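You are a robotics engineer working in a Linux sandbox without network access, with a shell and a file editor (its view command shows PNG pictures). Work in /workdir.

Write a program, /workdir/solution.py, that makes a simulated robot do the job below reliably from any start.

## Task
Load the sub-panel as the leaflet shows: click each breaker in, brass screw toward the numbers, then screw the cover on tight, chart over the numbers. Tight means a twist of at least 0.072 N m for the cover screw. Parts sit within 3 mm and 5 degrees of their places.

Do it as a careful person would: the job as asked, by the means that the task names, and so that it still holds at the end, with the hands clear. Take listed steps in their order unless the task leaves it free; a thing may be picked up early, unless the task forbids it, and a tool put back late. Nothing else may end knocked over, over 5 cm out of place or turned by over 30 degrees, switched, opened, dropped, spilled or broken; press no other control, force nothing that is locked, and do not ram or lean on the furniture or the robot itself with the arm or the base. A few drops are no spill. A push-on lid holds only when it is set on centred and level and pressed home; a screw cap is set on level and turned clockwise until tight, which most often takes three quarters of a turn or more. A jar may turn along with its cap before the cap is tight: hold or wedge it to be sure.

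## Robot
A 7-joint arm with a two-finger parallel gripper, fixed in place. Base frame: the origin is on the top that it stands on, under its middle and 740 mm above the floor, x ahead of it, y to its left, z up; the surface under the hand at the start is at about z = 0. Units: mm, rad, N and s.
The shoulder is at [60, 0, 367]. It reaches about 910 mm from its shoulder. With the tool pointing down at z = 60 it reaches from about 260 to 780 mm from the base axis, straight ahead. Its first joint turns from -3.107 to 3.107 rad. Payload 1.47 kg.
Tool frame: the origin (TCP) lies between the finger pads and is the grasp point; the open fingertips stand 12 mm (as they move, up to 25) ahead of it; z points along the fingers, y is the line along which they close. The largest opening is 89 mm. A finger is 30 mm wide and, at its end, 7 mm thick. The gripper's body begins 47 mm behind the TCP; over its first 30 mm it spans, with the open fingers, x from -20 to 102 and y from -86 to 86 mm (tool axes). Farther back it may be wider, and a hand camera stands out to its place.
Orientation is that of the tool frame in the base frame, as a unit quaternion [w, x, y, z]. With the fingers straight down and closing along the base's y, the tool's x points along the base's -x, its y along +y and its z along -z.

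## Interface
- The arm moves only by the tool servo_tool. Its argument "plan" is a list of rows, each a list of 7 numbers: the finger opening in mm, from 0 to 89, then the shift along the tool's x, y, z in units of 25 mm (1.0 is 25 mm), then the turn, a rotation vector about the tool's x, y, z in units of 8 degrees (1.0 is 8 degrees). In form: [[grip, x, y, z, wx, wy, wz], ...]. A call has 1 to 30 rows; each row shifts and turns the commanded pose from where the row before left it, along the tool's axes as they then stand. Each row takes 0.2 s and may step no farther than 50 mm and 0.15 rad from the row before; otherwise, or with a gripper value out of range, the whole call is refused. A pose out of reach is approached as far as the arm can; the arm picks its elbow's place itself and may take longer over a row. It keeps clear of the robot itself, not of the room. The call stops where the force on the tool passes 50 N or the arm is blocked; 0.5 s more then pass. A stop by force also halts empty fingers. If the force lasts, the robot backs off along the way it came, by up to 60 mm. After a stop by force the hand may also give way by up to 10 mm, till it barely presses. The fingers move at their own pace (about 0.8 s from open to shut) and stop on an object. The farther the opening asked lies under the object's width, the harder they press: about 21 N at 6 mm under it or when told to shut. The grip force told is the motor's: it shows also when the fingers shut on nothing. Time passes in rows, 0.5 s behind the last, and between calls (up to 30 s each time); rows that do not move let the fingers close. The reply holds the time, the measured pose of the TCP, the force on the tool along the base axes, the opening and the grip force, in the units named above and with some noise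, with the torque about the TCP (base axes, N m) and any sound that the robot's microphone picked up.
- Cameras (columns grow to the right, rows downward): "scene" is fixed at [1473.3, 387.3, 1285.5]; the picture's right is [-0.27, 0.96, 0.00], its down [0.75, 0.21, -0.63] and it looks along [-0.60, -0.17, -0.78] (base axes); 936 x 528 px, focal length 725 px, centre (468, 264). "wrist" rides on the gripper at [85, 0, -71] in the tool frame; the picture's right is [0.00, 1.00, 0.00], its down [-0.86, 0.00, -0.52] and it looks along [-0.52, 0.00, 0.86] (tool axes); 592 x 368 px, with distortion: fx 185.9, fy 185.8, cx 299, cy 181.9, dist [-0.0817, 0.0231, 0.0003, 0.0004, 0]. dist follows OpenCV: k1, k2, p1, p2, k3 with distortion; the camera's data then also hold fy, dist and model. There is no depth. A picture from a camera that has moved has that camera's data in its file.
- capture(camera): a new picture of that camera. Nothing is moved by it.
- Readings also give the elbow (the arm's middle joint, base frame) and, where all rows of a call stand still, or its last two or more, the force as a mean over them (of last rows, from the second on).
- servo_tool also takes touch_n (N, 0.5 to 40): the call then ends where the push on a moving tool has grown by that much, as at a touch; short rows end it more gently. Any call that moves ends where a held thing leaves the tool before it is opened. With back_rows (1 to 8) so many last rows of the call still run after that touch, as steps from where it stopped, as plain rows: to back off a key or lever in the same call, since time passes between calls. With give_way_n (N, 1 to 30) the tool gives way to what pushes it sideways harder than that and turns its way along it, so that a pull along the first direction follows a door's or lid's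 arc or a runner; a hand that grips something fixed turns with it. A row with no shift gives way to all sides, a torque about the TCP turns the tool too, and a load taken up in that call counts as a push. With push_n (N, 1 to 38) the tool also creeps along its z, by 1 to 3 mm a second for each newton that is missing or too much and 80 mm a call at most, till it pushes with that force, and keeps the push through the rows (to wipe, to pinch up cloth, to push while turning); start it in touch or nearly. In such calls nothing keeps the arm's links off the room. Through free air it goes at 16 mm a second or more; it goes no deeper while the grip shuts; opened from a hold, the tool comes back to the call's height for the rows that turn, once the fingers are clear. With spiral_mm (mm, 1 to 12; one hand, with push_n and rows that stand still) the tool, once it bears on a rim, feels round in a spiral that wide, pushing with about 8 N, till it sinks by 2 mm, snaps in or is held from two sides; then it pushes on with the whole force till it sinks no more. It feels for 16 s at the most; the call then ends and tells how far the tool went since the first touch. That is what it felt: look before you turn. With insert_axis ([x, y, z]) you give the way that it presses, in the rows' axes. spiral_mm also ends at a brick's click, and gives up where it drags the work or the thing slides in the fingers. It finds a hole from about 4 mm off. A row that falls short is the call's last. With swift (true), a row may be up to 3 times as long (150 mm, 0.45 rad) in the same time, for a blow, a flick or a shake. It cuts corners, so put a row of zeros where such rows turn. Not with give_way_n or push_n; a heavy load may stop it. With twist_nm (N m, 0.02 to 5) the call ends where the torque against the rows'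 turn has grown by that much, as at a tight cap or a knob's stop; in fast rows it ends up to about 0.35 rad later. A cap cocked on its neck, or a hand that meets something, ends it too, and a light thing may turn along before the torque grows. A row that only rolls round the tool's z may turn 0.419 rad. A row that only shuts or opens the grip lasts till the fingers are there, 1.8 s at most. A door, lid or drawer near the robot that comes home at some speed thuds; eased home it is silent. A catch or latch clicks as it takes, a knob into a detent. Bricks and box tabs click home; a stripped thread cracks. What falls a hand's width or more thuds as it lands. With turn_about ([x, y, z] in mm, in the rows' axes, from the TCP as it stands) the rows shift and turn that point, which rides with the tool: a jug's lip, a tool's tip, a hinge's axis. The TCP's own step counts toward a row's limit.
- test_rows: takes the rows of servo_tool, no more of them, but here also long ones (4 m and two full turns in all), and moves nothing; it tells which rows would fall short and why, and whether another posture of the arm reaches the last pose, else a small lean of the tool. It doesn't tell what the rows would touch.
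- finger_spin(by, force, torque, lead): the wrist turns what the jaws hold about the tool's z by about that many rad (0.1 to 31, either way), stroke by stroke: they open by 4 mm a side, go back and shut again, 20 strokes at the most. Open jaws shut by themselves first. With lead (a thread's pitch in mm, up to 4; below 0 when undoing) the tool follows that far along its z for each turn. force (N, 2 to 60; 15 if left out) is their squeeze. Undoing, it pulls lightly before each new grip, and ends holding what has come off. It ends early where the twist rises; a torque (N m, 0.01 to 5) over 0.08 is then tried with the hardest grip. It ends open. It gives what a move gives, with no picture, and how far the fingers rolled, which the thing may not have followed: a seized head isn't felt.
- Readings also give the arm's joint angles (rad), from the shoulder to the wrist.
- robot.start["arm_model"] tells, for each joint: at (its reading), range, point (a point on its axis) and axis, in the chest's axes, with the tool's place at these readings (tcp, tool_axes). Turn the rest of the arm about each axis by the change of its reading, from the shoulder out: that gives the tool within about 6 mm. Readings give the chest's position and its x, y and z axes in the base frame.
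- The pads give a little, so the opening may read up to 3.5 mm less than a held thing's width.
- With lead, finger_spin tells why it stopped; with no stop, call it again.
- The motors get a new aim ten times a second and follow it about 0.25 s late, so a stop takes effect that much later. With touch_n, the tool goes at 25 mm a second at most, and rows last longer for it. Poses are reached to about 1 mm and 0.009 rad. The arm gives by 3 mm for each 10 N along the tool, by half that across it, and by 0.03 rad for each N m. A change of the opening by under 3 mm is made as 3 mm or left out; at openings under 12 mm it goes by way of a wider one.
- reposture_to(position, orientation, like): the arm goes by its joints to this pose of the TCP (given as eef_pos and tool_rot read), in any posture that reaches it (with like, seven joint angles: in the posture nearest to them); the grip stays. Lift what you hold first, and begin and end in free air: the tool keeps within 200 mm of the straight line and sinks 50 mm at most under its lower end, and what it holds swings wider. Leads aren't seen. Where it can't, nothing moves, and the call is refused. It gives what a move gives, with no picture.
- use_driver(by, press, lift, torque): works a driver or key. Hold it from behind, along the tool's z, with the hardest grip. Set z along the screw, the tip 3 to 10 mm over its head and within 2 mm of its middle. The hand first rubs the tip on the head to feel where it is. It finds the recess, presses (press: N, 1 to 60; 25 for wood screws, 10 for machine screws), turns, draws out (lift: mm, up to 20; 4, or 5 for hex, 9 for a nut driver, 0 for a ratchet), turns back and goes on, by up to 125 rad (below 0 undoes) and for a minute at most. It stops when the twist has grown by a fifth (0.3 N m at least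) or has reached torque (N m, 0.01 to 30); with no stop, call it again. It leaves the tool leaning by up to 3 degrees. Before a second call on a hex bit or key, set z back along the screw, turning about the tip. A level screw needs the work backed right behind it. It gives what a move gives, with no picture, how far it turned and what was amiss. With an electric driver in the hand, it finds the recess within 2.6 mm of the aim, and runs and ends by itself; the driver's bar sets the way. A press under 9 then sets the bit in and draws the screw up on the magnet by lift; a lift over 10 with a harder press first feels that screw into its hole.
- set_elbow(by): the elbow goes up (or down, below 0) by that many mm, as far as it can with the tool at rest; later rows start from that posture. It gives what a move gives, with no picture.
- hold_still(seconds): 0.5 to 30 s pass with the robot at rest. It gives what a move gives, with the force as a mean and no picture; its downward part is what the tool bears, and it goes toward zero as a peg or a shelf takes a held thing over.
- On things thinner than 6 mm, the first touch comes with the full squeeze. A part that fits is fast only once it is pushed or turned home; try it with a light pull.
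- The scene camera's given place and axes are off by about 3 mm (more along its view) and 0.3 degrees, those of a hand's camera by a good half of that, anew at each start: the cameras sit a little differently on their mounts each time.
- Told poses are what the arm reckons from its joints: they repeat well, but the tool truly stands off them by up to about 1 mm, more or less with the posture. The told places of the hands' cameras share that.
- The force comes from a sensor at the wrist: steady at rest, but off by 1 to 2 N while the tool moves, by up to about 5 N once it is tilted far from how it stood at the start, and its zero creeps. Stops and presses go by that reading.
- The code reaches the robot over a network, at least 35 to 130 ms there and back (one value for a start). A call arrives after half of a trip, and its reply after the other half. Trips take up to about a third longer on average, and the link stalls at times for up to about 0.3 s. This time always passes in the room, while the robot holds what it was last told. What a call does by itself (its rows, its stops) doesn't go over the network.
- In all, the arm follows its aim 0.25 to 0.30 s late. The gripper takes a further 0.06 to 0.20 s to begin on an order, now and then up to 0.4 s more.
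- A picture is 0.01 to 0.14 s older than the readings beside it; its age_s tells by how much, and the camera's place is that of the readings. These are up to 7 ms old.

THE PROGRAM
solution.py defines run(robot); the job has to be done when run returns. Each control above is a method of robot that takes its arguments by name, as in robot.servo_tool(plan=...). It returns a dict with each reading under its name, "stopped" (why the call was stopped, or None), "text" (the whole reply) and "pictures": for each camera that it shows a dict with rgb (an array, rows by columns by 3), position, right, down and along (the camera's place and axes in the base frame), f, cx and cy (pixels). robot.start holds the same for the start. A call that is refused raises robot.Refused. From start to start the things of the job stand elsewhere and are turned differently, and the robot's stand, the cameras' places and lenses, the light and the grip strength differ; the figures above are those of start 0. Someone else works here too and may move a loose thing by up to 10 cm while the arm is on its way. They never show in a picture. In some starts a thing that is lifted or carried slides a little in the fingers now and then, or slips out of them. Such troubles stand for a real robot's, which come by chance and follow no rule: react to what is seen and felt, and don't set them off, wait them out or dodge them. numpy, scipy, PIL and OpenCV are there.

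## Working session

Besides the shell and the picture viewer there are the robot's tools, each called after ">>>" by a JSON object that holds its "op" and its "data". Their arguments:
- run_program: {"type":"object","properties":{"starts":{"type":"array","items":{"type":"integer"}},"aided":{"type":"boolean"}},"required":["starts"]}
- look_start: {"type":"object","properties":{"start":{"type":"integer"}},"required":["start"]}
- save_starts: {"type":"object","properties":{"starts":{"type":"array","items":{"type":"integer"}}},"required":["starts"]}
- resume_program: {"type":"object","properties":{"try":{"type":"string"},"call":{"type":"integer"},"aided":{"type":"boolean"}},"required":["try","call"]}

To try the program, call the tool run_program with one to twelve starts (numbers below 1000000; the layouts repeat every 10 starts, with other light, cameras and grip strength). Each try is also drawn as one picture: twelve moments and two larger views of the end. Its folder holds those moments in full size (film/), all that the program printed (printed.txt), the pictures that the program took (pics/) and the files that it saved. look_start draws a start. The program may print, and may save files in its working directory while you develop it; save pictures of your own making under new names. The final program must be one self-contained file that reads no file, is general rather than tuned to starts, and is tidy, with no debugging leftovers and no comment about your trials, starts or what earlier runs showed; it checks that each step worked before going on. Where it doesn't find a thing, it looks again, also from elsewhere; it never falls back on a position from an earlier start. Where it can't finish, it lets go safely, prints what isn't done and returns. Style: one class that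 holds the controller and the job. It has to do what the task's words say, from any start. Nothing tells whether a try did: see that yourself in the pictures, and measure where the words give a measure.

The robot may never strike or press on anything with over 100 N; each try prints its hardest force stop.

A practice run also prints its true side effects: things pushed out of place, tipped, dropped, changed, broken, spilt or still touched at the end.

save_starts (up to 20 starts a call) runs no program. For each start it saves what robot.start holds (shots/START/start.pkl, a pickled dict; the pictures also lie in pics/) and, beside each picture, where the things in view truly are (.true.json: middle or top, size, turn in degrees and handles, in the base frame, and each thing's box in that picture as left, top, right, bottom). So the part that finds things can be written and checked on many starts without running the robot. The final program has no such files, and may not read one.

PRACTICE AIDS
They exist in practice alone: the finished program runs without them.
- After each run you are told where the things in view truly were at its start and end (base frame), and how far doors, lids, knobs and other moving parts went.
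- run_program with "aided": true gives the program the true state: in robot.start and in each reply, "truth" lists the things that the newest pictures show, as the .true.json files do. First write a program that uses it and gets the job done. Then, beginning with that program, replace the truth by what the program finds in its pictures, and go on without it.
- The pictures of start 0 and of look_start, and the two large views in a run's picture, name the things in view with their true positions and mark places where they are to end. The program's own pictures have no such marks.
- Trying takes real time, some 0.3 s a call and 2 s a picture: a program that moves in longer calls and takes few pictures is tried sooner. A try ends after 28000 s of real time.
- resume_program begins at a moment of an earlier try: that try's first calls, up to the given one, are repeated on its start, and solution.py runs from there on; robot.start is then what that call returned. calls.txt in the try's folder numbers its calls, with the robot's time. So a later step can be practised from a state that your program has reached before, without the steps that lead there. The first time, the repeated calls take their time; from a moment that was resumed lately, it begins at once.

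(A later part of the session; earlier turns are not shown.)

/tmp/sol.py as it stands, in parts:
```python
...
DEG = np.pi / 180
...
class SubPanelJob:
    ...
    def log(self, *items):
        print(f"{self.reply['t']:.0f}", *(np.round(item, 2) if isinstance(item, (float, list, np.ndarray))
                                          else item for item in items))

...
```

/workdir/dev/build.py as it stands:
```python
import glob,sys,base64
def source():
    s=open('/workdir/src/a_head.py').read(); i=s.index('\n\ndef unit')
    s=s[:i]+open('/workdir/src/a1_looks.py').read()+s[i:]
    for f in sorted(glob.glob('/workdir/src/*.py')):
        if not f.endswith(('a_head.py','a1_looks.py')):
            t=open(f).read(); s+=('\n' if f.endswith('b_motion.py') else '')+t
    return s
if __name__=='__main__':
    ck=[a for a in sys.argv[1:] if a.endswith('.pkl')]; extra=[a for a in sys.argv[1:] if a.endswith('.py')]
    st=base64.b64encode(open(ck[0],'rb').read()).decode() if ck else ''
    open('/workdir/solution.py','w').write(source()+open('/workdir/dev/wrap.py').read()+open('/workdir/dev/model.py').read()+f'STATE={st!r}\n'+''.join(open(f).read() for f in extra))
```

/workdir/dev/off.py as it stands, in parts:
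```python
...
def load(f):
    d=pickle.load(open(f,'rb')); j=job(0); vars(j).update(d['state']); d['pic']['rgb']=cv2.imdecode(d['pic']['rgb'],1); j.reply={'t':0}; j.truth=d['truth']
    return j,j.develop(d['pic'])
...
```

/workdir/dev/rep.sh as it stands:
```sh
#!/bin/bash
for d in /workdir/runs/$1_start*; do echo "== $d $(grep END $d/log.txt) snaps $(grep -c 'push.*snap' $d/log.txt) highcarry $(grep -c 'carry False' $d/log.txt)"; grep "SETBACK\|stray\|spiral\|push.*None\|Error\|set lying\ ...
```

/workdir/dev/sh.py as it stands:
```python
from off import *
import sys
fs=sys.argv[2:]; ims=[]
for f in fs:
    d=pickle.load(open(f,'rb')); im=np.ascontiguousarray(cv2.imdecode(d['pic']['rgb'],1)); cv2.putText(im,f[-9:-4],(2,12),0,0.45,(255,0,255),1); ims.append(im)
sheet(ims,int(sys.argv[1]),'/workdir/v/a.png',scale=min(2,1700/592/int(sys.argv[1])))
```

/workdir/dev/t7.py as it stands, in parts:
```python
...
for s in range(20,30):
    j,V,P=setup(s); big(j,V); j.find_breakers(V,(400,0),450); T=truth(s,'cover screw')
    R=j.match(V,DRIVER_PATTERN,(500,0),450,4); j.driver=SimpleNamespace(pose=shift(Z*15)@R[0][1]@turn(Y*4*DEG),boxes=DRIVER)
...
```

```bash
cd /workdir/dev; ./rep.sh 035 140 20
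```

```text
== /workdir/runs/035_start60 1049 t1841 END 1047.45 102.15 snaps 10 highcarry 0
123 t194 set lying 120.0 42 [444.68 -56.82]
249 t398 set lying 90.0 46.5 [537.61 255.44]
460 t732 set lying 120.0 42 [350.65  16.67]
552 t872 SETBACK the cover is not where it was
575 t900 breakers 0 of 0
== /workdir/runs/035_start61 980 t1543 END 897.33 113.56 snaps 10 highcarry 1
650 t1043 SETBACK no place to lay the screw down
671 t1069 breakers 0 of 0
688 t1100 SETBACK no place to lay the screw down
709 t1125 breakers 0 of 0
729 t1162 SETBACK no place to lay the screw down
752 t1188 breakers 0 of 0
773 t1223 SETBACK no place to lay the screw down
794 t1248 breakers 0 of 0
816 t1287 SETBACK no place to lay the screw down
839 t1313 breakers 0 of 0
855 t1344 SETBACK no place to lay the screw down
876 t1370 breakers 0 of 0
893 t1406 SETBACK no place to lay the screw down
914 t1430 breakers 0 of 0
973 t1534 SETBACK the fingers shut on the wrong width
== /workdir/runs/035_start62 1038 t1536 END 910.82 131.08 snaps 10 highcarry 0
386 t584 set lying 130.0 75 [ 295.22 -115.24]
423 t646 SETBACK a breaker is not where it was
441 t667 breakers 2 of 2
471 t720 set lying 130.0 75 [ 280.11 -214.2 ]
561 t852 SETBACK the cover is not where it was
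580 t874 breakers 0 of 0
783 t1166 SETBACK no place to lay the screw down
800 t1183 breakers 0 of 0
818 t1213 SETBACK no place to lay the screw down
835 t1232 breakers 0 of 0
855 t1266 SETBACK no place to lay the screw down
872 t1286 breakers 0 of 0
890 t1320 SETBACK no place to lay the screw down
907 t1339 breakers 0 of 0
925 t1369 SETBACK no place to lay the screw down
942 t1389 breakers 0 of 0
960 t1418 SETBACK no place to lay the screw down
977 t1438 breakers 0 of 0
995 t1472 SETBACK no place to lay the screw down
1012 t1492 breakers 0 of 0
== /workdir/runs/035_start63 1107 t1932 END 1108.72 162.82 snaps 10 highcarry 0
173 t273 spiral [ 1.51  0.13 -7.33] None
216 t347 SETBACK the arm was stopped: stopped in row 1: the held thing left the tool; the commanded pose is now the measured one
240 t373 breakers 6 of 6
343 t553 SETBACK the arm was stopped: stopped in row 24: the held thing left the tool; the commanded pose is now the measured one
365 t576 stray head yellow 0.99 [637.  42.  85.]
377 t600 stray yellow [3416.11 3408.28 3402.31]
377 t600 breakers 4 of 4
907 t1656 SETBACK no way to shift the driver
928 t1680 breakers 0 of 0
935 t1693 SETBACK no way to shift the driver
956 t1720 breakers 0 of 0
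963 t1732 SETBACK no free place for the driver
984 t1758 breakers 0 of 0
991 t1772 SETBACK no free place for the driver
1012 t1797 breakers 0 of 0
1019 t1812 SETBACK no way to shift the driver
1040 t1835 breakers 0 of 0
1047 t1849 SETBACK no way to shift the driver
1068 t1874 breakers 0 of 0
1075 t1886 SETBACK no free place for the driver
== /workdir/runs/035_start64 152 t268 END 222.27 46.81 snaps 2 highcarry 0
149 t264 SETBACK the arm was stopped: stopped in row 6: the held thing left the tool; the commanded pose is now the measured one
ValueError: need at least one array to concatenate
== /workdir/runs/035_start65 1341 t2129 END 1285.36 372.86 snaps 9 highcarry 0
139 t230 SETBACK the arm was stopped: the held thing left the tool; the commanded pose is now the measured one
163 t257 breakers 8 of 8
337 t541 SETBACK the arm was stopped: stopped in row 14: the held thing left the tool; the commanded pose is now the measured one
359 t566 stray head blue 0.5 [82. 36. 15.]
379 t605 stray blue [ -886.38 -1167.92 -1243.13]
391 t626 stray head blue 0.5 [82. 36. 15.]
409 t663 stray blue [-1331.66 -1331.88 -1358.95]
409 t663 breakers 4 of 5
464 t748 set lying 90.0 46.5 [ 491.83 -178.73]
511 t817 SETBACK the arm was stopped: stopped in row 2: the held thing left the tool; the commanded pose is now the measured one
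537 t847 stray head blue 0.5 [625.  21.  57.]
549 t872 stray blue [3642.58 3605.44 3605.08]
549 t872 breakers 4 of 4
568 t905 SETBACK something lies in the way
597 t942 stray head blue 0.5 [604.  36.  85.]
609 t968 stray blue [1060.03 1003.93 1003.82]
609 t968 breakers 4 of 4
718 t1135 SETBACK the arm was stopped: stopped in row 6: the held thing left the tool; the commanded pose is now the measured one
740 t1158 stray head blue 0.5 [562. 201.  57.]
752 t1182 stray blue [1967.4  1956.78 1927.39]
== /workdir/runs/035_start66 1161 t2076 END 1095.48 120.46 snaps 10 highcarry 0
291 t486 set lying 75.0 42 [407.83  82.91]
361 t602 SETBACK the arm was stopped: stopped in row 7: the held thing left the tool; the commanded pose is now the measured one
383 t627 breakers 3 of 3
453 t742 SETBACK the arm was stopped: stopped in row 7: the held thing left the tool; the commanded pose is now the measured one
475 t767 breakers 2 of 2
527 t853 set lying 90.0 46.5 [300.4   20.23]
612 t984 SETBACK the fingers met something
635 t1010 breakers 0 of 0
663 t1046 SETBACK the fingers met something
686 t1072 breakers 0 of 0
713 t1107 SETBACK the fingers met something
736 t1135 breakers 0 of 0
757 t1168 SETBACK the fingers met something
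780 t1196 breakers 0 of 0
== /workdir/runs/035_start67 1198 t2137 END 1178.88 133.03 snaps 10 highcarry 0
272 t450 SETBACK no yellow breaker is in sight
293 t472 breakers 4 of 4
379 t621 SETBACK a pose is out of reach
408 t656 breakers 2 of 2
716 t1144 SETBACK the fingers shut on the wrong width
741 t1170 breakers 0 of 0
767 t1216 SETBACK the fingers shut on the wrong width
790 t1242 breakers 0 of 0
== /workdir/runs/035_start68 976 t1904 END 1013.31 104.29 snaps 10 highcarry 1
244 t430 SETBACK the fingers shut on the wrong width
266 t457 breakers 5 of 5
318 t551 set lying 90.0 46.5 [ 451.22 -169.39]
534 t904 SETBACK the cover is not where it was
557 t933 breakers 0 of 0
== /workdir/runs/035_start69 1275 t2262 END 1220.15 173.19 snaps 10 highcarry 3
125 t214 set lying 90.0 46.5 [ 129.91 -265.86]
194 t340 SETBACK the arm was stopped: the held thing left the tool; the commanded pose is now the measured one
217 t367 breakers 7 of 7
273 t468 SETBACK the arm was stopped: the held thing left the tool; the commanded pose is now the measured one
294 t491 breakers 6 of 6
372 t625 set lying 90.0 46.5 [277.78 131.  ]
418 t695 SETBACK the arm was stopped: stopped in row 10: the held thing left the tool; the commanded pose is now the measured one
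441 t721 breakers 4 of 4
445 t736 set lying 75.0 42 [329.85 145.  ]
451 t748 SETBACK the arm was stopped: stopped in row 2: the held thing left the tool; the commanded pose is now the measured one
453 t750 SETBACK the arm was stopped: stopped in row 1: the held thing left the tool; the commanded pose is now the measured one
476 t778 breakers 4 of 4
480 t794 set lying 120.0 42 [325.87 191.89]
521 t861 SETBACK the arm fell short
524 t864 SETBACK the arm fell short
548 t892 breakers 4 of 4
584 t958 SETBACK the arm was stopped: the held thing left the tool; the commanded pose is now the measured one
607 t984 breakers 3 of 3
710 t1145 set lying 90.0 46.5 [ 299.07 -175.09]
791 t1270 SETBACK the cover is not where it was
```

```bash
cd /workdir/runs; sed -n '/stage 13/,$p' 035_start61/log.txt | cut -c1-160 | head -24; tail -22 035_start61/log.txt | cut -c1-160; sed -n '/stage 14/,$p' 035_start62/log.txt | cut -c1-160 | head -14; ls 035_start61 | grep v06; ls 035_start62 | grep v07
```

```text
610 t990 CHECKPOINT 610 stage 13
636 t1022 specks [   0.92  226.    120.      0.89  258.   -246.      0.85  132.    178.      0.84  184.    156.      0.84  -54.   -152.      0.82  -90.   -190. 
641 t1030 screw 0.93 [221.5 117.5] 40.0
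647 t1039 screw 0.9 [221.  117.5] 37.65
650 t1043 SETBACK no place to lay the screw down
671 t1069 again 0.72 [ 0.19 -0.32  0.  ]
671 t1069 again 0.87 [0.3  0.34 0.13]
671 t1069 breakers 0 of 0
677 t1082 head 0.1
682 t1090 screw 0.93 [221. 117.] 40.0
685 t1096 screw 0.9 [221.  117.5] 37.65
688 t1100 SETBACK no place to lay the screw down
709 t1125 again 0.73 [ 0.31 -0.24  0.  ]
709 t1125 again 0.86 [0.52 0.38 0.01]
709 t1125 breakers 0 of 0
715 t1140 head -0.0
721 t1149 screw 0.94 [222.  117.5] 40.0
726 t1158 screw 0.91 [222.  117.5] 40.0
729 t1162 SETBACK no place to lay the screw down
752 t1188 again 0.73 [ 0.21 -0.29  0.  ]
752 t1188 again 0.87 [0.3  0.45 0.36]
752 t1188 breakers 0 of 0
758 t1203 head 0.2
764 t1211 screw 0.94 [221.5 118. ] 37.65
876 t1370 breakers 0 of 0
882 t1384 head 0.2
887 t1393 screw 0.89 [221.5 117.5] 40.0
890 t1400 screw 0.86 [221.  117.5] 35.29
893 t1406 SETBACK no place to lay the screw down
914 t1430 again 0.74 [ 0.21 -0.35  0.  ]
914 t1430 again 0.86 [0.39 0.3  0.14]
914 t1430 breakers 0 of 0
920 t1444 head 0.2
926 t1453 screw 0.92 [221.  117.5] 40.0
931 t1461 screw 0.89 [221.  117.5] 37.65
934 t1466 free screw 9 [-0.15  0.   -0.99] [321.  197.5   4.4]
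939 t1476 felt 0.1
942 t1479 carry True 20.0 12 0.0 0.39 54.49
946 t1486 down 0.3
955 t1502 head 0.3
960 t1509 screw 0.9 [320.5 200. ] 30.59
964 t1517 screw 0.91 [320.  199.5] 30.59
970 t1530 felt 0.3
972 t1533 width 0.0
973 t1534 SETBACK the fingers shut on the wrong width
980 t1543 END 897.33 113.56
772 t1150 CHECKPOINT 772 stage 14
777 t1157 screw 0.93 [  71. -199.] -51.76
780 t1163 screw 0.89 [  71.5 -199. ] -56.47
783 t1166 SETBACK no place to lay the screw down
800 t1183 again 0.76 [-0.38  0.39  0.  ]
800 t1183 again 0.87 [-0.16 -0.09  0.26]
800 t1183 breakers 0 of 0
806 t1196 head 0.12
812 t1204 screw 0.85 [  71.  -199.5] -49.41
815 t1210 screw 0.86 [  71.5 -199. ] -54.12
818 t1213 SETBACK no place to lay the screw down
835 t1232 again 0.74 [-0.37  0.4   0.  ]
835 t1232 again 0.87 [-0.18 -0.14  0.17]
835 t1232 breakers 0 of 0
v0607.pkl
v0610.pkl
v0616.pkl
v0619.pkl
v0622.pkl
v0625.pkl
v0628.pkl
v0632.pkl
v0636.pkl
v0641.pkl
v0647.pkl
v0650.pkl
v0656.pkl
v0659.pkl
v0662.pkl
v0665.pkl
v0668.pkl
v0671.pkl
v0682.pkl
v0685.pkl
v0688.pkl
v0694.pkl
v0697.pkl
v0700.pkl
v0704.pkl
v0709.pkl
v0712.pkl
v0777.pkl
v0780.pkl
v0783.pkl
v0788.pkl
v0791.pkl
v0794.pkl
v0797.pkl
```

```bash
cd /workdir/dev; R=../runs; ./py sh.py 2 $R/035_start61/v0650.pkl $R/035_start61/v0964.pkl $R/035_start62/v0783.pkl $R/035_start62/v0780.pkl; sed -n 964,974p $R/035_start61/trace.txt | cut -c1-260
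```

```text
964 capture {'camera': 'wrist'}
965 servo_tool {'plan': (1, [0.0, 0.0, 0.0], 22.0)} t=1519.1 eef_pos=[290.6, 216.8, 69.9] ft_force=[0.3, -1.0, 1.0] torque=[0.14, 0.04, -0.01] opening=21.6
966 servo_tool {'plan': (1, [0.0, 0.0, -40.0], 22.0)} t=1520.0 eef_pos=[291.2, 217.0, 110.0] ft_force=[0.4, -0.5, 0.5] torque=[0.09, 0.04, -0.01] opening=21.6
967 reposture_to {} t=1525.5 eef_pos=[310.6, 194.3, 72.9] ft_force=[0.4, -0.5, 0.8] torque=[0.07, 0.06, -0.01] opening=21.6
968 servo_tool {'plan': (4, [0.0, 0.0, 45.0], 22.0), 'touch_n': 5} t=1528.0 eef_pos=[311.0, 194.9, 27.7] ft_force=[0.4, -0.9, 0.6] torque=[0.14, 0.06, -0.01] opening=21.6
969 servo_tool {'plan': (1, [0.0, 0.0, 0.0], 22.0)} t=1528.8 eef_pos=[310.7, 194.8, 27.7] ft_force=[0.5, -0.8, 0.7] torque=[0.12, 0.06, -0.01] opening=21.6
970 servo_tool {'plan': (8, [0.0, 0.0, 6.0], 22.0), 'touch_n': 2} t=1530.5 eef_pos=[311.2, 194.8, 25.5] ft_force=[0.3, -0.7, 0.7] torque=[0.11, 0.01, -0.01] opening=21.6 stopped=stopped in row 5: the force on the tool changed by as much as was asked; the comma
971 servo_tool {'plan': (1, [0.0, -0.0, -0.6], 22.0)} t=1531.3 eef_pos=[311.2, 194.6, 26.4] ft_force=[-0.1, -0.5, 0.6] torque=[0.07, -0.01, -0.01] opening=21.6
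972 servo_tool {'plan': (1, [0.0, 0.0, 0.0], 0.0)} t=1532.6 eef_pos=[311.1, 194.5, 26.4] ft_force=[-0.1, -0.6, 0.5] torque=[0.08, -0.02, -0.02] opening=0.0
973 servo_tool {'plan': (1, [0.0, 0.0, 0.0], 22.0)} t=1533.8 eef_pos=[311.1, 194.5, 26.3] ft_force=[0.0, -0.6, 0.6] torque=[0.08, 0.0, -0.01] opening=22.1
974 hold_still {'seconds': 0.5} t=1535.0 eef_pos=[311.1, 194.5, 26.3] ft_force=[0.0, -0.6, 0.5] torque=[0.08, 0.0, -0.01] opening=22.1
```

View /workdir/dev/v/a.png

```text
The path /workdir/dev/v/a.png does not exist. Please provide a valid path.
```

```bash
cd /workdir/dev; cat sh.py sheet.py; ls /workdir/v | head -3
```

```text
from off import *
import sys
fs=sys.argv[2:]; ims=[]
for f in fs:
    d=pickle.load(open(f,'rb')); im=np.ascontiguousarray(cv2.imdecode(d['pic']['rgb'],1)); cv2.putText(im,f[-9:-4],(2,12),0,0.45,(255,0,255),1); ims.append(im)
sheet(ims,int(sys.argv[1]),'/workdir/v/a.png',scale=min(2,1700/592/int(sys.argv[1])))
import sys,pickle,numpy as np,cv2
def sheet(ims,cols,out,scale=1):
    h=max(i.shape[0] for i in ims); w=max(i.shape[1] for i in ims)
    rows=(len(ims)+cols-1)//cols; S=np.zeros((rows*h,cols*w,3),np.uint8)
    for k,i in enumerate(ims):
        if i.ndim==2: i=np.dstack([i]*3)
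        S[k//cols*h:k//cols*h+i.shape[0],k%cols*w:k%cols*w+i.shape[1]]=i
    if scale!=1: S=cv2.resize(S,None,fx=scale,fy=scale,interpolation=cv2.INTER_CUBIC if scale>1 else cv2.INTER_AREA)
    cv2.imwrite(out,S[...,::-1])
if __name__=='__main__':
    ims=[]
    for f in sys.argv[3:]:
        im=np.ascontiguousarray(pickle.load(open(f,'rb'))['pic']['rgb']); cv2.putText(im,f[-18:],(2,12),0,0.45,(255,0,255),1); ims.append(im)
    sheet(ims,int(sys.argv[2]),sys.argv[1])
a.png
b.png
c.png
```

View /workdir/v/a.png

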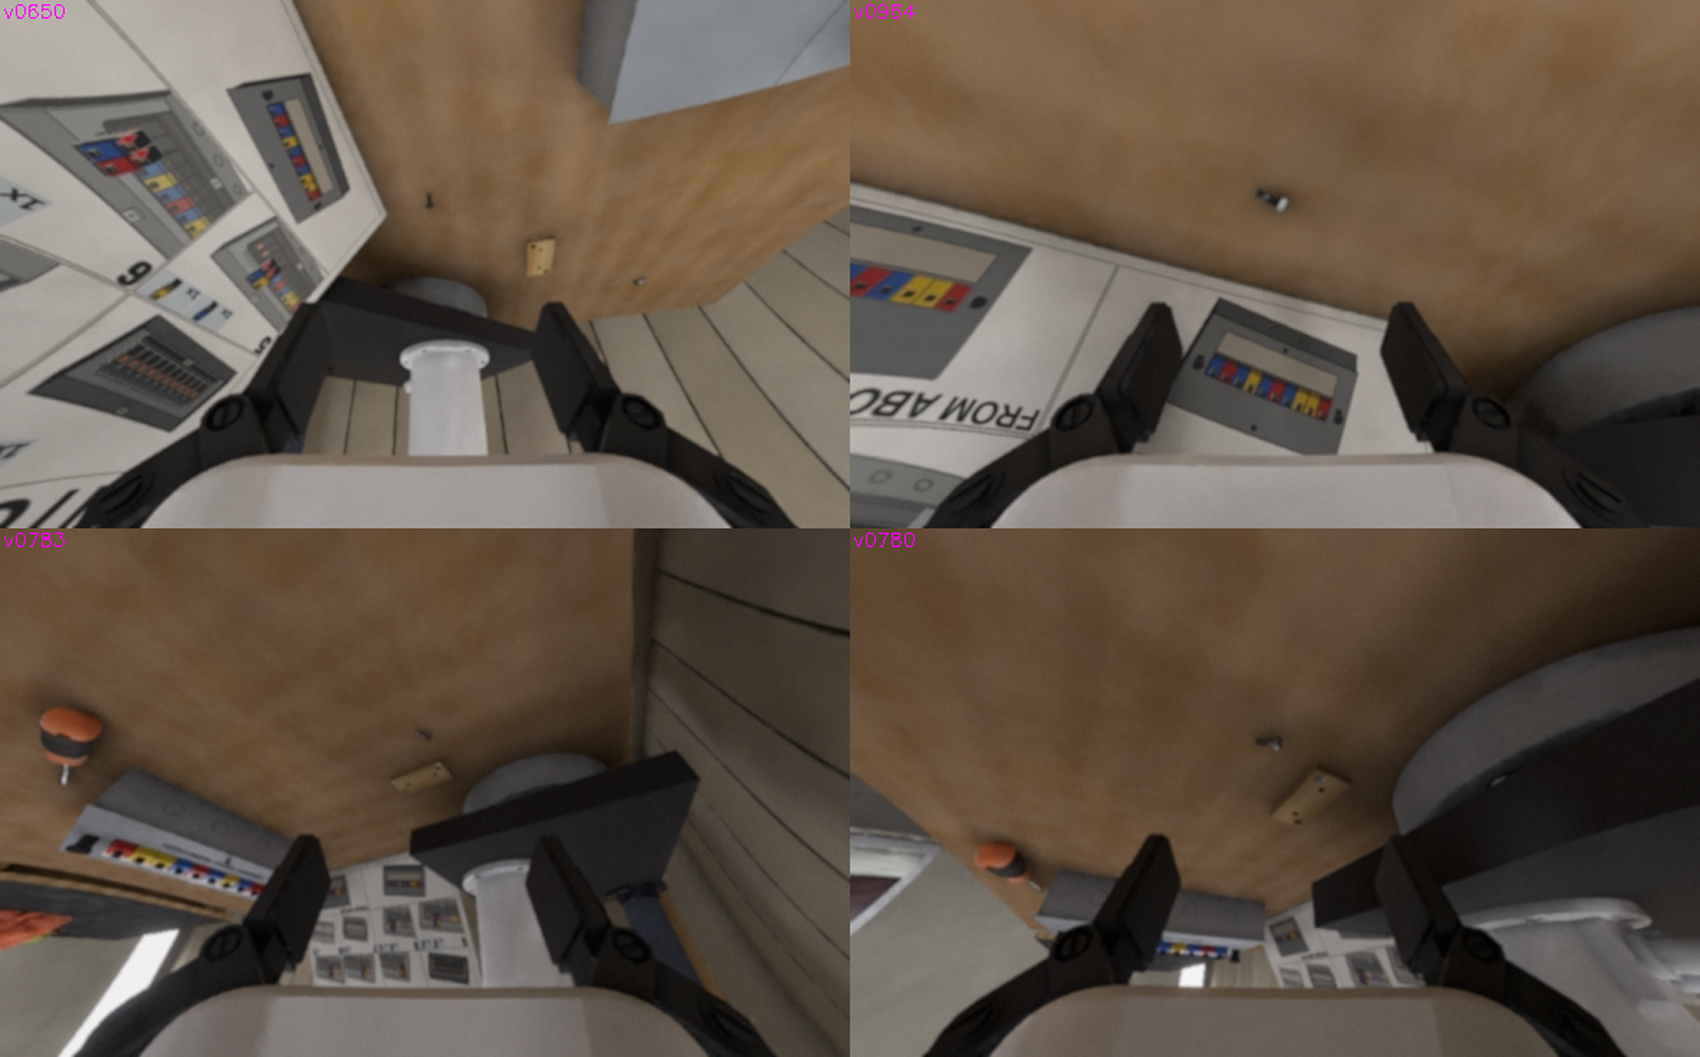

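```bash
cd /workdir/dev; R=../runs; sed -n '/stage 13/,/stage 15/p' $R/035_start67/log.txt | cut -c1-130 | grep -v again| head -50; cat > /tmp/e.py <<'EOF'
from off import *
for s in range(60,70):
    L=open(f'/workdir/runs/035_start{s}/log.txt').read().split('\n')
    for l in L:
        w=l.split()
        if len(w)>3 and w[2]=='screw' and float(w[3])>0.72:
            d=pickle.load(open(f'/workdir/runs/035_start{s}/v{int(w[0]):04d}.pkl','rb'))
            p=np.array(l[l.index('[')+1:l.index(']')].split(),float); a=float(w[-1])*DEG; mid=p+7*np.array([np.cos(a),np.sin(a)])
            ts=[t for t in d['truth'] or [] if 'cover screw' in t['name']]
            if ts:
                t=min(ts,key=lambda t:np.linalg.norm(np.array(t['middle'][:2])-mid)); e=mid-t['middle'][:2]
                print(s,w[0],w[3],w[-1],'along/across',round(e@[np.cos(a),np.sin(a)],1),round(e@[-np.sin(a),np.cos(a)],1),t['middle'],t.get('turn'), t.get('size'))
EOF
./py /tmp/e.py
```

```text
606 t1000 CHECKPOINT 606 stage 13
631 t1027 specks [   0.95  336.   -362.      0.92  416.     60.      0.9   -22.   -248.      0.84   42.   -318.      0.84    4.   
635 t1035 screw 0.92 [ 339.5 -361. ] -162.35
638 t1043 screw 0.92 [ 340. -361.] -164.71
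643 t1054 felt 0.5
646 t1058 carry True 20.0 45 0.0 0.01 138.27
652 t1066 insert [ 0.66  0.66 -0.37] [-0.32  0.94  0.02  2.36 -1.04 -1.25 -0.15] 8.8
658 t1073 probe [ 0.13 -0.6  -4.4 ] 8.8
665 t1079 probe [-0.27  1.1   0.6 ] 8.8
672 t1086 probe [-0.27 -0.3  -1.3 ] 8.8
679 t1093 probe [ 0.43  0.3  -1.1 ] 8.8
682 t1098 probe [ 0.33 -1.   -6.  ] 8.8
694 t1113 head 9.85
694 t1113 CHECKPOINT 694 stage 14
698 t1118 screw 0.91 [420.   60.5] -164.71
702 t1125 screw 0.93 [420.  61.] -160.0
705 t1128 free screw 18.5 [ 0.16  0.31 -0.94] [420.  141.    4.4]
713 t1140 felt -0.2
715 t1142 width 4.0
716 t1144 SETBACK the fingers shut on the wrong width
741 t1170 breakers 0 of 0
747 t1184 head 0.34
752 t1192 screw 0.91 [415.5  56.5] -167.06
756 t1200 screw 0.9 [415.5  57. ] -160.0
759 t1204 free screw 18.5 [ 0.13  0.59 -0.8 ] [535.5 237.    4.4]
764 t1212 felt -0.0
766 t1215 width 4.0
767 t1216 SETBACK the fingers shut on the wrong width
790 t1242 breakers 0 of 0
796 t1255 head 0.54
801 t1263 screw 0.93 [410.5  52. ] -152.94
805 t1271 screw 0.91 [410.5  51.5] -155.29
808 t1274 free screw 18.5 [ 0.17  0.   -0.99] [370.5 111.5   4.4]
814 t1284 felt -0.2
817 t1288 carry True 20.0 8 0.0 0.09 51.1
821 t1293 down -0.4
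831 t1307 head 0.14
836 t1313 screw 0.91 [370. 111.] -160.0
839 t1319 screw 0.89 [369.5 111. ] -155.29
844 t1328 felt 0.2
847 t1332 carry True 20.0 51 0.0 0.1 141.7
853 t1341 insert [ 0.34  0.93 -0.16] [-0.49  1.08 -0.02  1.45  1.37  1.54 -2.54] 8.8
859 t1349 probe [ 0.15  0.89 -6.19] 8.8
871 t1363 head 9.34
871 t1363 CHECKPOINT 871 stage 15Traceback (most recent call last):
  File "/tmp/e.py", line 11, in <module>
    t=min(ts,key=lambda t:np.linalg.norm(np.array(t['middle'][:2])-mid)); e=mid-t['middle'][:2]
  File "/tmp/e.py", line 11, in <lambda>
    t=min(ts,key=lambda t:np.linalg.norm(np.array(t['middle'][:2])-mid)); e=mid-t['middle'][:2]
                                                  ~^^^^^^^^^^
KeyError: 'middle'
```

```bash
cd /workdir/dev; cat > /tmp/e2.py <<'EOF'
import pickle
d=pickle.load(open('/workdir/runs/035_start61/v0964.pkl','rb')); print([t for t in d['truth'] if 'screw' in t['name']])
EOF
./py /tmp/e2.py
```

```text
[{'name': 'cover screw', 'centre': [260.0, -249.0, 3.0], 'size': [9.0, 9.0, 18.0], 'yaw': -99.0, 'tilt': 80, 'foot_top_z': [-4.0, 11.0]}, {'name': 'cover screw', 'centre': [326.0, 203.0, 3.0], 'size': [9.0, 9.0, 18.0], 'yaw': 89.0, 'tilt': 80, 'foot_top_z': [-4.0, 11.0]}, {'name': 'cross screwdriver', 'centre': [661.0, -36.0, 15.0], 'size': [204.0, 34.0, 31.0], 'yaw': 42.0, 'tilt': 0, 'foot_top_z': [0.0, 31.0], 'handles': [[618.0, -74.0, 15.0]]}]
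```

```bash
cd /workdir/dev; sed -i "s/\['middle'\]/['centre']/g; s/t.get('turn'), t.get('size')/t['yaw']/" /tmp/e.py; ./py /tmp/e.py;  ./py - <<'EOF'
import pickle
d=pickle.load(open('/workdir/runs/035_start61/v0980.pkl','rb')); print([t for t in d['truth'] if 'screw' in t['name']])
EOF
```

```text
60 700 0.9 7.06 along/across 0.9 -0.3 [408.0, 82.0, 4.0] 0.0
60 704 0.88 0.0 along/across 1.0 0.0 [408.0, 82.0, 4.0] 0.0
60 791 0.91 -77.65 along/across -0.2 0.0 [436.0, -345.0, 4.0] -75.0
60 794 0.9 -75.29 along/across -0.2 0.3 [436.0, -345.0, 4.0] -75.0
61 641 0.93 40.0 along/across 0.5 0.9 [227.0, 121.0, 4.0] 38.0
61 647 0.9 37.65 along/across 0.1 0.9 [227.0, 121.0, 4.0] 38.0
61 682 0.93 40.0 along/across -0.2 0.8 [227.0, 121.0, 4.0] 38.0
61 685 0.9 37.65 along/across 0.1 0.9 [227.0, 121.0, 4.0] 38.0
61 721 0.94 40.0 along/across 0.9 0.5 [227.0, 121.0, 4.0] 38.0
61 726 0.91 40.0 along/across 0.9 0.5 [227.0, 121.0, 4.0] 38.0
61 764 0.94 37.65 along/across 0.8 1.0 [227.0, 121.0, 4.0] 38.0
61 770 0.91 35.29 along/across 0.4 1.0 [227.0, 121.0, 4.0] 38.0
61 807 0.88 40.0 along/across 0.5 0.9 [227.0, 121.0, 4.0] 38.0
61 813 0.88 37.65 along/across 0.1 0.9 [227.0, 121.0, 4.0] 38.0
61 849 0.86 40.0 along/across 0.5 0.9 [227.0, 121.0, 4.0] 38.0
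61 852 0.84 35.29 along/across -0.3 0.9 [227.0, 121.0, 4.0] 38.0
61 887 0.89 40.0 along/across 0.5 0.9 [227.0, 121.0, 4.0] 38.0
61 890 0.86 35.29 along/across 0.1 0.6 [227.0, 121.0, 4.0] 38.0
61 926 0.92 40.0 along/across 0.2 1.2 [227.0, 121.0, 4.0] 38.0
61 931 0.89 37.65 along/across 0.1 0.9 [227.0, 121.0, 4.0] 38.0
61 960 0.9 30.59 along/across 0.7 0.2 [326.0, 203.0, 3.0] 89.0
61 964 0.91 30.59 along/across 0.1 0.0 [326.0, 203.0, 3.0] 89.0
62 709 0.9 129.41 along/across 1.3 0.2 [28.0, -321.0, 3.0] -176.0
62 712 0.91 129.41 along/across 0.9 0.5 [28.0, -321.0, 3.0] -176.0
62 777 0.93 -51.76 along/across -0.8 -0.2 [76.0, -205.0, 4.0] -54.0
62 780 0.89 -56.47 along/across -0.5 -0.4 [76.0, -205.0, 4.0] -54.0
62 812 0.85 -49.41 along/across -0.4 -0.2 [76.0, -205.0, 4.0] -54.0
62 815 0.86 -54.12 along/across -0.5 -0.1 [76.0, -205.0, 4.0] -54.0
62 848 0.92 -56.47 along/across -0.2 -0.0 [76.0, -205.0, 4.0] -54.0
62 852 0.92 -56.47 along/across 0.2 -0.3 [76.0, -205.0, 4.0] -54.0
62 884 0.9 -56.47 along/across -0.9 -0.2 [76.0, -205.0, 4.0] -54.0
62 887 0.86 -58.82 along/across -0.6 -0.1 [76.0, -205.0, 4.0] -54.0
62 919 0.83 -54.12 along/across -0.1 -0.4 [76.0, -205.0, 4.0] -54.0
62 922 0.87 -54.12 along/across -0.1 -0.4 [76.0, -205.0, 4.0] -54.0
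62 954 0.85 -56.47 along/across -3.8 -0.0 [76.0, -205.0, 4.0] -54.0
62 957 0.86 -56.47 along/across -0.9 -0.2 [76.0, -205.0, 4.0] -54.0
62 989 0.88 -56.47 along/across -1.3 0.1 [76.0, -205.0, 4.0] -54.0
62 992 0.84 -58.82 along/across -0.6 -0.1 [76.0, -205.0, 4.0] -54.0
62 1025 0.93 -56.47 along/across 0.2 -0.3 [76.0, -205.0, 4.0] -54.0
62 1028 0.9 -56.47 along/across 0.2 -0.3 [76.0, -205.0, 4.0] -54.0
63 691 0.89 -68.24 along/across 1.7 -1.1 [397.0, 5.0, 4.0] -72.0
63 695 0.9 -70.59 along/across 1.3 -1.2 [397.0, 5.0, 4.0] -72.0
63 746 0.93 47.06 along/across 0.3 0.6 [360.0, -276.0, 3.0] -8.0
63 749 0.93 47.06 along/across 0.3 0.6 [360.0, -276.0, 3.0] -8.0
66 896 0.91 63.53 along/across -0.2 0.9 [326.0, -376.0, 3.0] 8.0
66 899 0.92 65.88 along/across 0.1 0.7 [326.0, -376.0, 3.0] 8.0
66 932 0.92 129.41 along/across 0.6 0.1 [314.0, -174.0, 4.0] 130.0
66 935 0.91 129.41 along/across 0.9 0.5 [314.0, -174.0, 4.0] 130.0
67 635 0.92 -162.35 along/across 0.2 0.1 [333.0, -363.0, 4.0] -164.0
67 638 0.92 -164.71 along/across -0.3 -0.1 [333.0, -363.0, 4.0] -164.0
67 698 0.91 -164.71 along/across -0.4 -0.6 [413.0, 58.0, 4.0] -159.0
67 702 0.93 -160.0 along/across -0.6 -0.4 [413.0, 58.0, 4.0] -159.0
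67 752 0.91 -167.06 along/across 0.1 -1.0 [409.0, 54.0, 3.0] 146.0
67 756 0.9 -160.0 along/across -0.1 -0.6 [409.0, 54.0, 3.0] 146.0
67 801 0.93 -152.94 along/across -0.6 -0.6 [404.0, 48.0, 3.0] 150.0
67 805 0.91 -155.29 along/across -0.4 -0.5 [404.0, 48.0, 3.0] 150.0
67 836 0.91 -160.0 along/across -0.6 -0.4 [363.0, 108.0, 3.0] 149.0
67 839 0.89 -155.29 along/across -0.2 -0.0 [363.0, 108.0, 3.0] 149.0
68 718 0.93 -152.94 along/across 1.9 0.9 [345.0, 104.0, 4.0] -150.0
68 721 0.87 -150.59 along/across 2.1 0.5 [345.0, 104.0, 4.0] -150.0
68 758 0.91 124.71 along/across 0.2 1.6 [532.0, -163.0, 3.0] 178.0
68 761 0.9 122.35 along/across 0.2 1.4 [532.0, -163.0, 3.0] 178.0
69 954 0.89 -84.71 along/across 1.5 0.0 [220.0, -209.0, 4.0] -87.0
69 957 0.91 -84.71 along/across 1.0 0.1 [220.0, -209.0, 4.0] -87.0
69 1034 0.93 35.29 along/across 0.9 0.0 [391.0, -202.0, 3.0] -21.0
69 1037 0.92 35.29 along/across 0.9 0.0 [391.0, -202.0, 3.0] -21.0
[{'name': 'cover screw', 'centre': [260.0, -249.0, 3.0], 'size': [9.0, 9.0, 18.0], 'yaw': -99.0, 'tilt': 80, 'foot_top_z': [-4.0, 11.0]}]
```

```bash
cd /workdir/dev; R=../runs; ls $R/035_start61/film; ./py sh.py 2 $R/035_start61/v0980.pkl $R/035_start67/v0702.pkl; sed -n 972,981p $R/035_start61/trace.txt | cut -c1-200;  sed -n 709,717p $R/035_start67/trace.txt | cut -c1-200
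```

```text
00_0s.png
01_46s.png
02_116s.png
03_165s.png
04_259s.png
05_360s.png
06_558s.png
07_772s.png
08_951s.png
09_1110s.png
10_1368s.png
11_1544s.png
972 servo_tool {'plan': (1, [0.0, 0.0, 0.0], 0.0)} t=1532.6 eef_pos=[311.1, 194.5, 26.4] ft_force=[-0.1, -0.6, 0.5] torque=[0.08, -0.02, -0.02] opening=0.0
973 servo_tool {'plan': (1, [0.0, 0.0, 0.0], 22.0)} t=1533.8 eef_pos=[311.1, 194.5, 26.3] ft_force=[0.0, -0.6, 0.6] torque=[0.08, 0.0, -0.01] opening=22.1
974 hold_still {'seconds': 0.5} t=1535.0 eef_pos=[311.1, 194.5, 26.3] ft_force=[0.0, -0.6, 0.5] torque=[0.08, 0.0, -0.01] opening=22.1
975 servo_tool {'plan': (4, [-0.0, -0.0, -45.0], 22.0)} t=1536.4 eef_pos=[310.7, 194.4, 71.0] ft_force=[0.2, -0.2, 0.6] torque=[0.02, 0.04, -0.02] opening=22.1
976 reposture_to {} t=1539.3 eef_pos=[484.6, -96.7, 245.3] ft_force=[0.4, -0.5, 0.6] torque=[0.08, 0.06, -0.01] opening=22.1
977 reposture_to {} t=1541.5 eef_pos=[414.4, -277.5, 380.2] ft_force=[0.5, -0.7, 0.6] torque=[0.1, 0.06, 0.0] opening=22.1
978 servo_tool {'plan': (1, [-8.3, -0.0, 39.1], 22.0)} t=1542.3 eef_pos=[415.0, -276.7, 341.0] ft_force=[0.3, -0.3, 1.1] torque=[0.05, 0.04, -0.03] opening=22.1
979 hold_still {'seconds': 0.5} t=1543.4 eef_pos=[414.0, -276.4, 340.4] ft_force=[0.6, -0.5, 0.7] torque=[0.08, 0.08, -0.01] opening=22.1
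980 capture {'camera': 'wrist'}
709 servo_tool {'plan': (4, [0.0, -0.0, 45.0], 31.5), 'touch_n': 5} t=1135.8 eef_pos=[414.4, 55.8, 31.6] ft_force=[-0.1, 0.1, -0.1] torque=[-0.02, -0.02, 0.0] opening=31.2
710 servo_tool {'plan': (1, [0.0, 0.0, 0.0], 31.5)} t=1136.6 eef_pos=[414.0, 55.7, 31.7] ft_force=[-0.2, 0.0, -0.1] torque=[0.0, -0.04, 0.01] opening=31.2
711 servo_tool {'plan': (1, [0.1, -0.5, 0.7], 31.5)} t=1137.4 eef_pos=[415.1, 56.1, 30.7] ft_force=[-0.1, 0.1, -0.2] torque=[-0.02, -0.02, 0.01] opening=31.2
712 servo_tool {'plan': (1, [0.4, 0.7, -0.3], 31.5)} t=1138.3 eef_pos=[415.0, 55.6, 31.2] ft_force=[0.1, -0.1, 0.1] torque=[0.03, 0.01, 0.0] opening=31.2
713 servo_tool {'plan': (8, [-1.9, -0.0, 5.7], 31.5), 'touch_n': 2} t=1140.1 eef_pos=[414.8, 55.3, 28.4] ft_force=[-0.2, -0.1, 0.4] torque=[0.02, -0.01, 0.01] opening=31.2 stopped=stopped in row 6: th
714 servo_tool {'plan': (1, [0.2, -0.0, -0.6], 31.5)} t=1140.9 eef_pos=[414.8, 55.2, 29.4] ft_force=[-0.1, 0.0, -0.3] torque=[-0.01, -0.02, -0.01] opening=31.2
715 servo_tool {'plan': (1, [0.0, 0.0, 0.0], 0.0)} t=1142.1 eef_pos=[416.2, 57.0, 32.6] ft_force=[-0.2, 1.3, 6.7] torque=[0.06, -0.01, 0.01] opening=4.0
716 servo_tool {'plan': (1, [0.0, 0.0, 0.0], 31.5)} t=1144.0 eef_pos=[415.9, 56.9, 32.6] ft_force=[-0.1, -0.2, -0.3] torque=[0.02, -0.03, 0.02] opening=32.0
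717 hold_still {'seconds': 0.5} t=1145.0 eef_pos=[415.9, 56.9, 32.7] ft_force=[-0.2, -0.1, -0.4] torque=[0.01, -0.04, 0.02] opening=32.0
```

View /workdir/runs/035_start61/film.png

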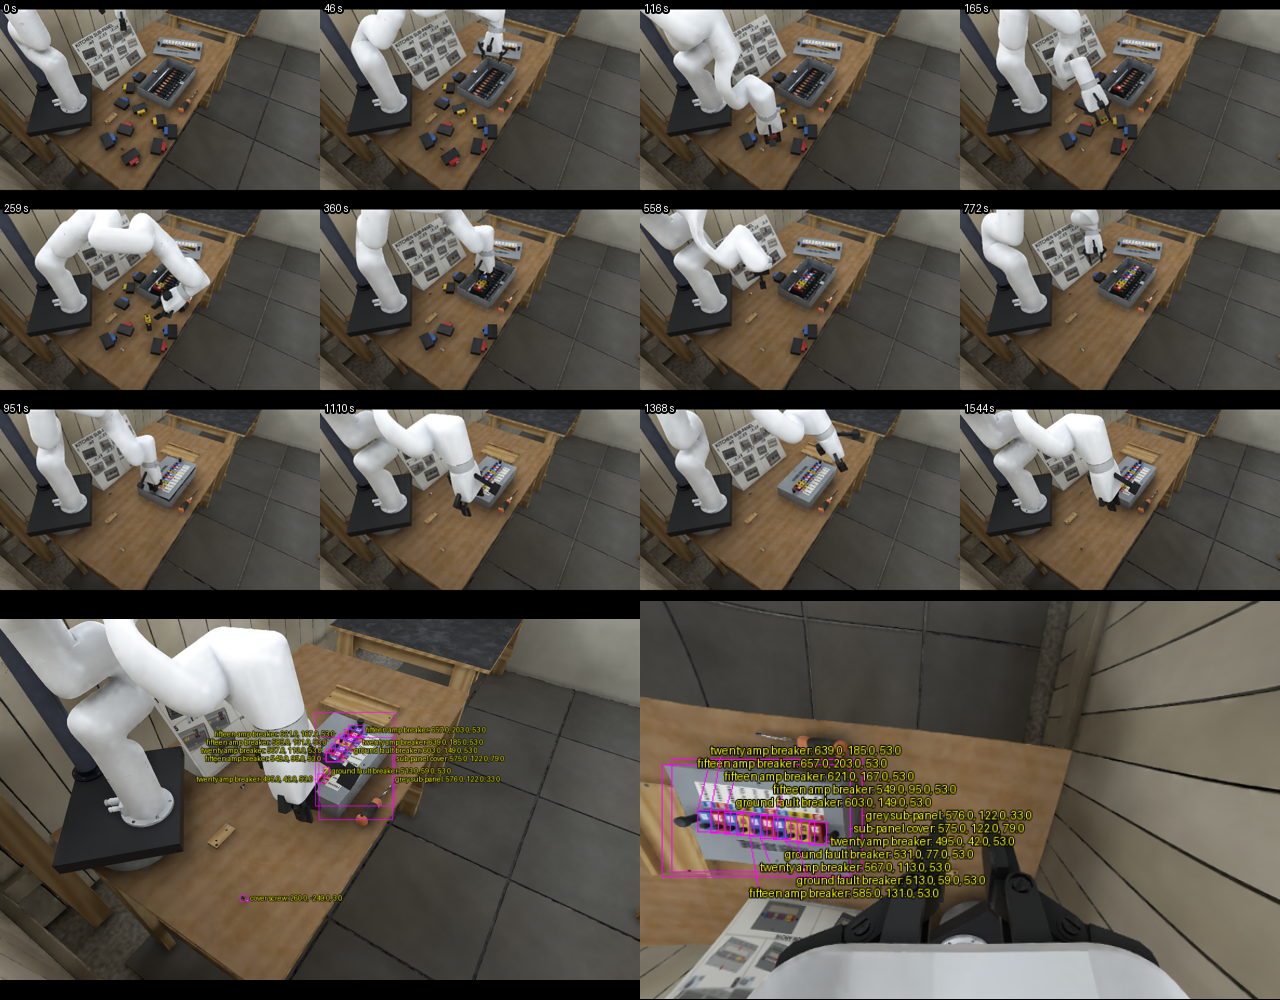

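```bash
cd /workdir/dev; ls ../runs/035_start61/pics | head -4; cat > /tmp/e.py <<'EOF'
import json,numpy as np,cv2,glob
f=sorted(glob.glob('/workdir/runs/035_start61/pics/*scene*.json'))[0]; c=json.load(open(f)); print(c)
im=cv2.imread('/workdir/runs/035_start61/film/11_1544s.png'); print(im.shape); sc=im.shape[1]/936
big=cv2.resize(im,None,fx=4,fy=4,interpolation=cv2.INTER_CUBIC)
for p in ([326,203,3],[260,-249,3],[227,121,4]):
    d=np.array(p)-c['position']; u=c['cx']+c['f']*d@c['right']/(d@c['along']); v=c['cy']+c['f']*d@c['down']/(d@c['along']); print(u,v)
    cv2.circle(big,(int(u*sc*4),int(v*sc*4)),25,(255,0,255),1)
cv2.imwrite('/workdir/v/a.png',big[int(200*sc*4):int(460*sc*4),int(250*sc*4):int(520*sc*4)])
EOF
./py /tmp/e.py
```

```text
000_scene.json
000_scene.png
000_wrist.json
000_wrist.png
{'position': [346.8, -689.8, 836.4], 'right': [0.9763, -0.2165, 0.0], 'down': [-0.1643, -0.7412, -0.6508], 'along': [0.1409, 0.6354, -0.7592], 'f': 560.2, 'cx': 468.0, 'cy': 264.0, 'age_s': 0.039}
(400, 640, 3)
368.04129573259974 209.7386362694672
355.92159217833546 407.0197449734918
323.0264345342381 244.39459610278547
```

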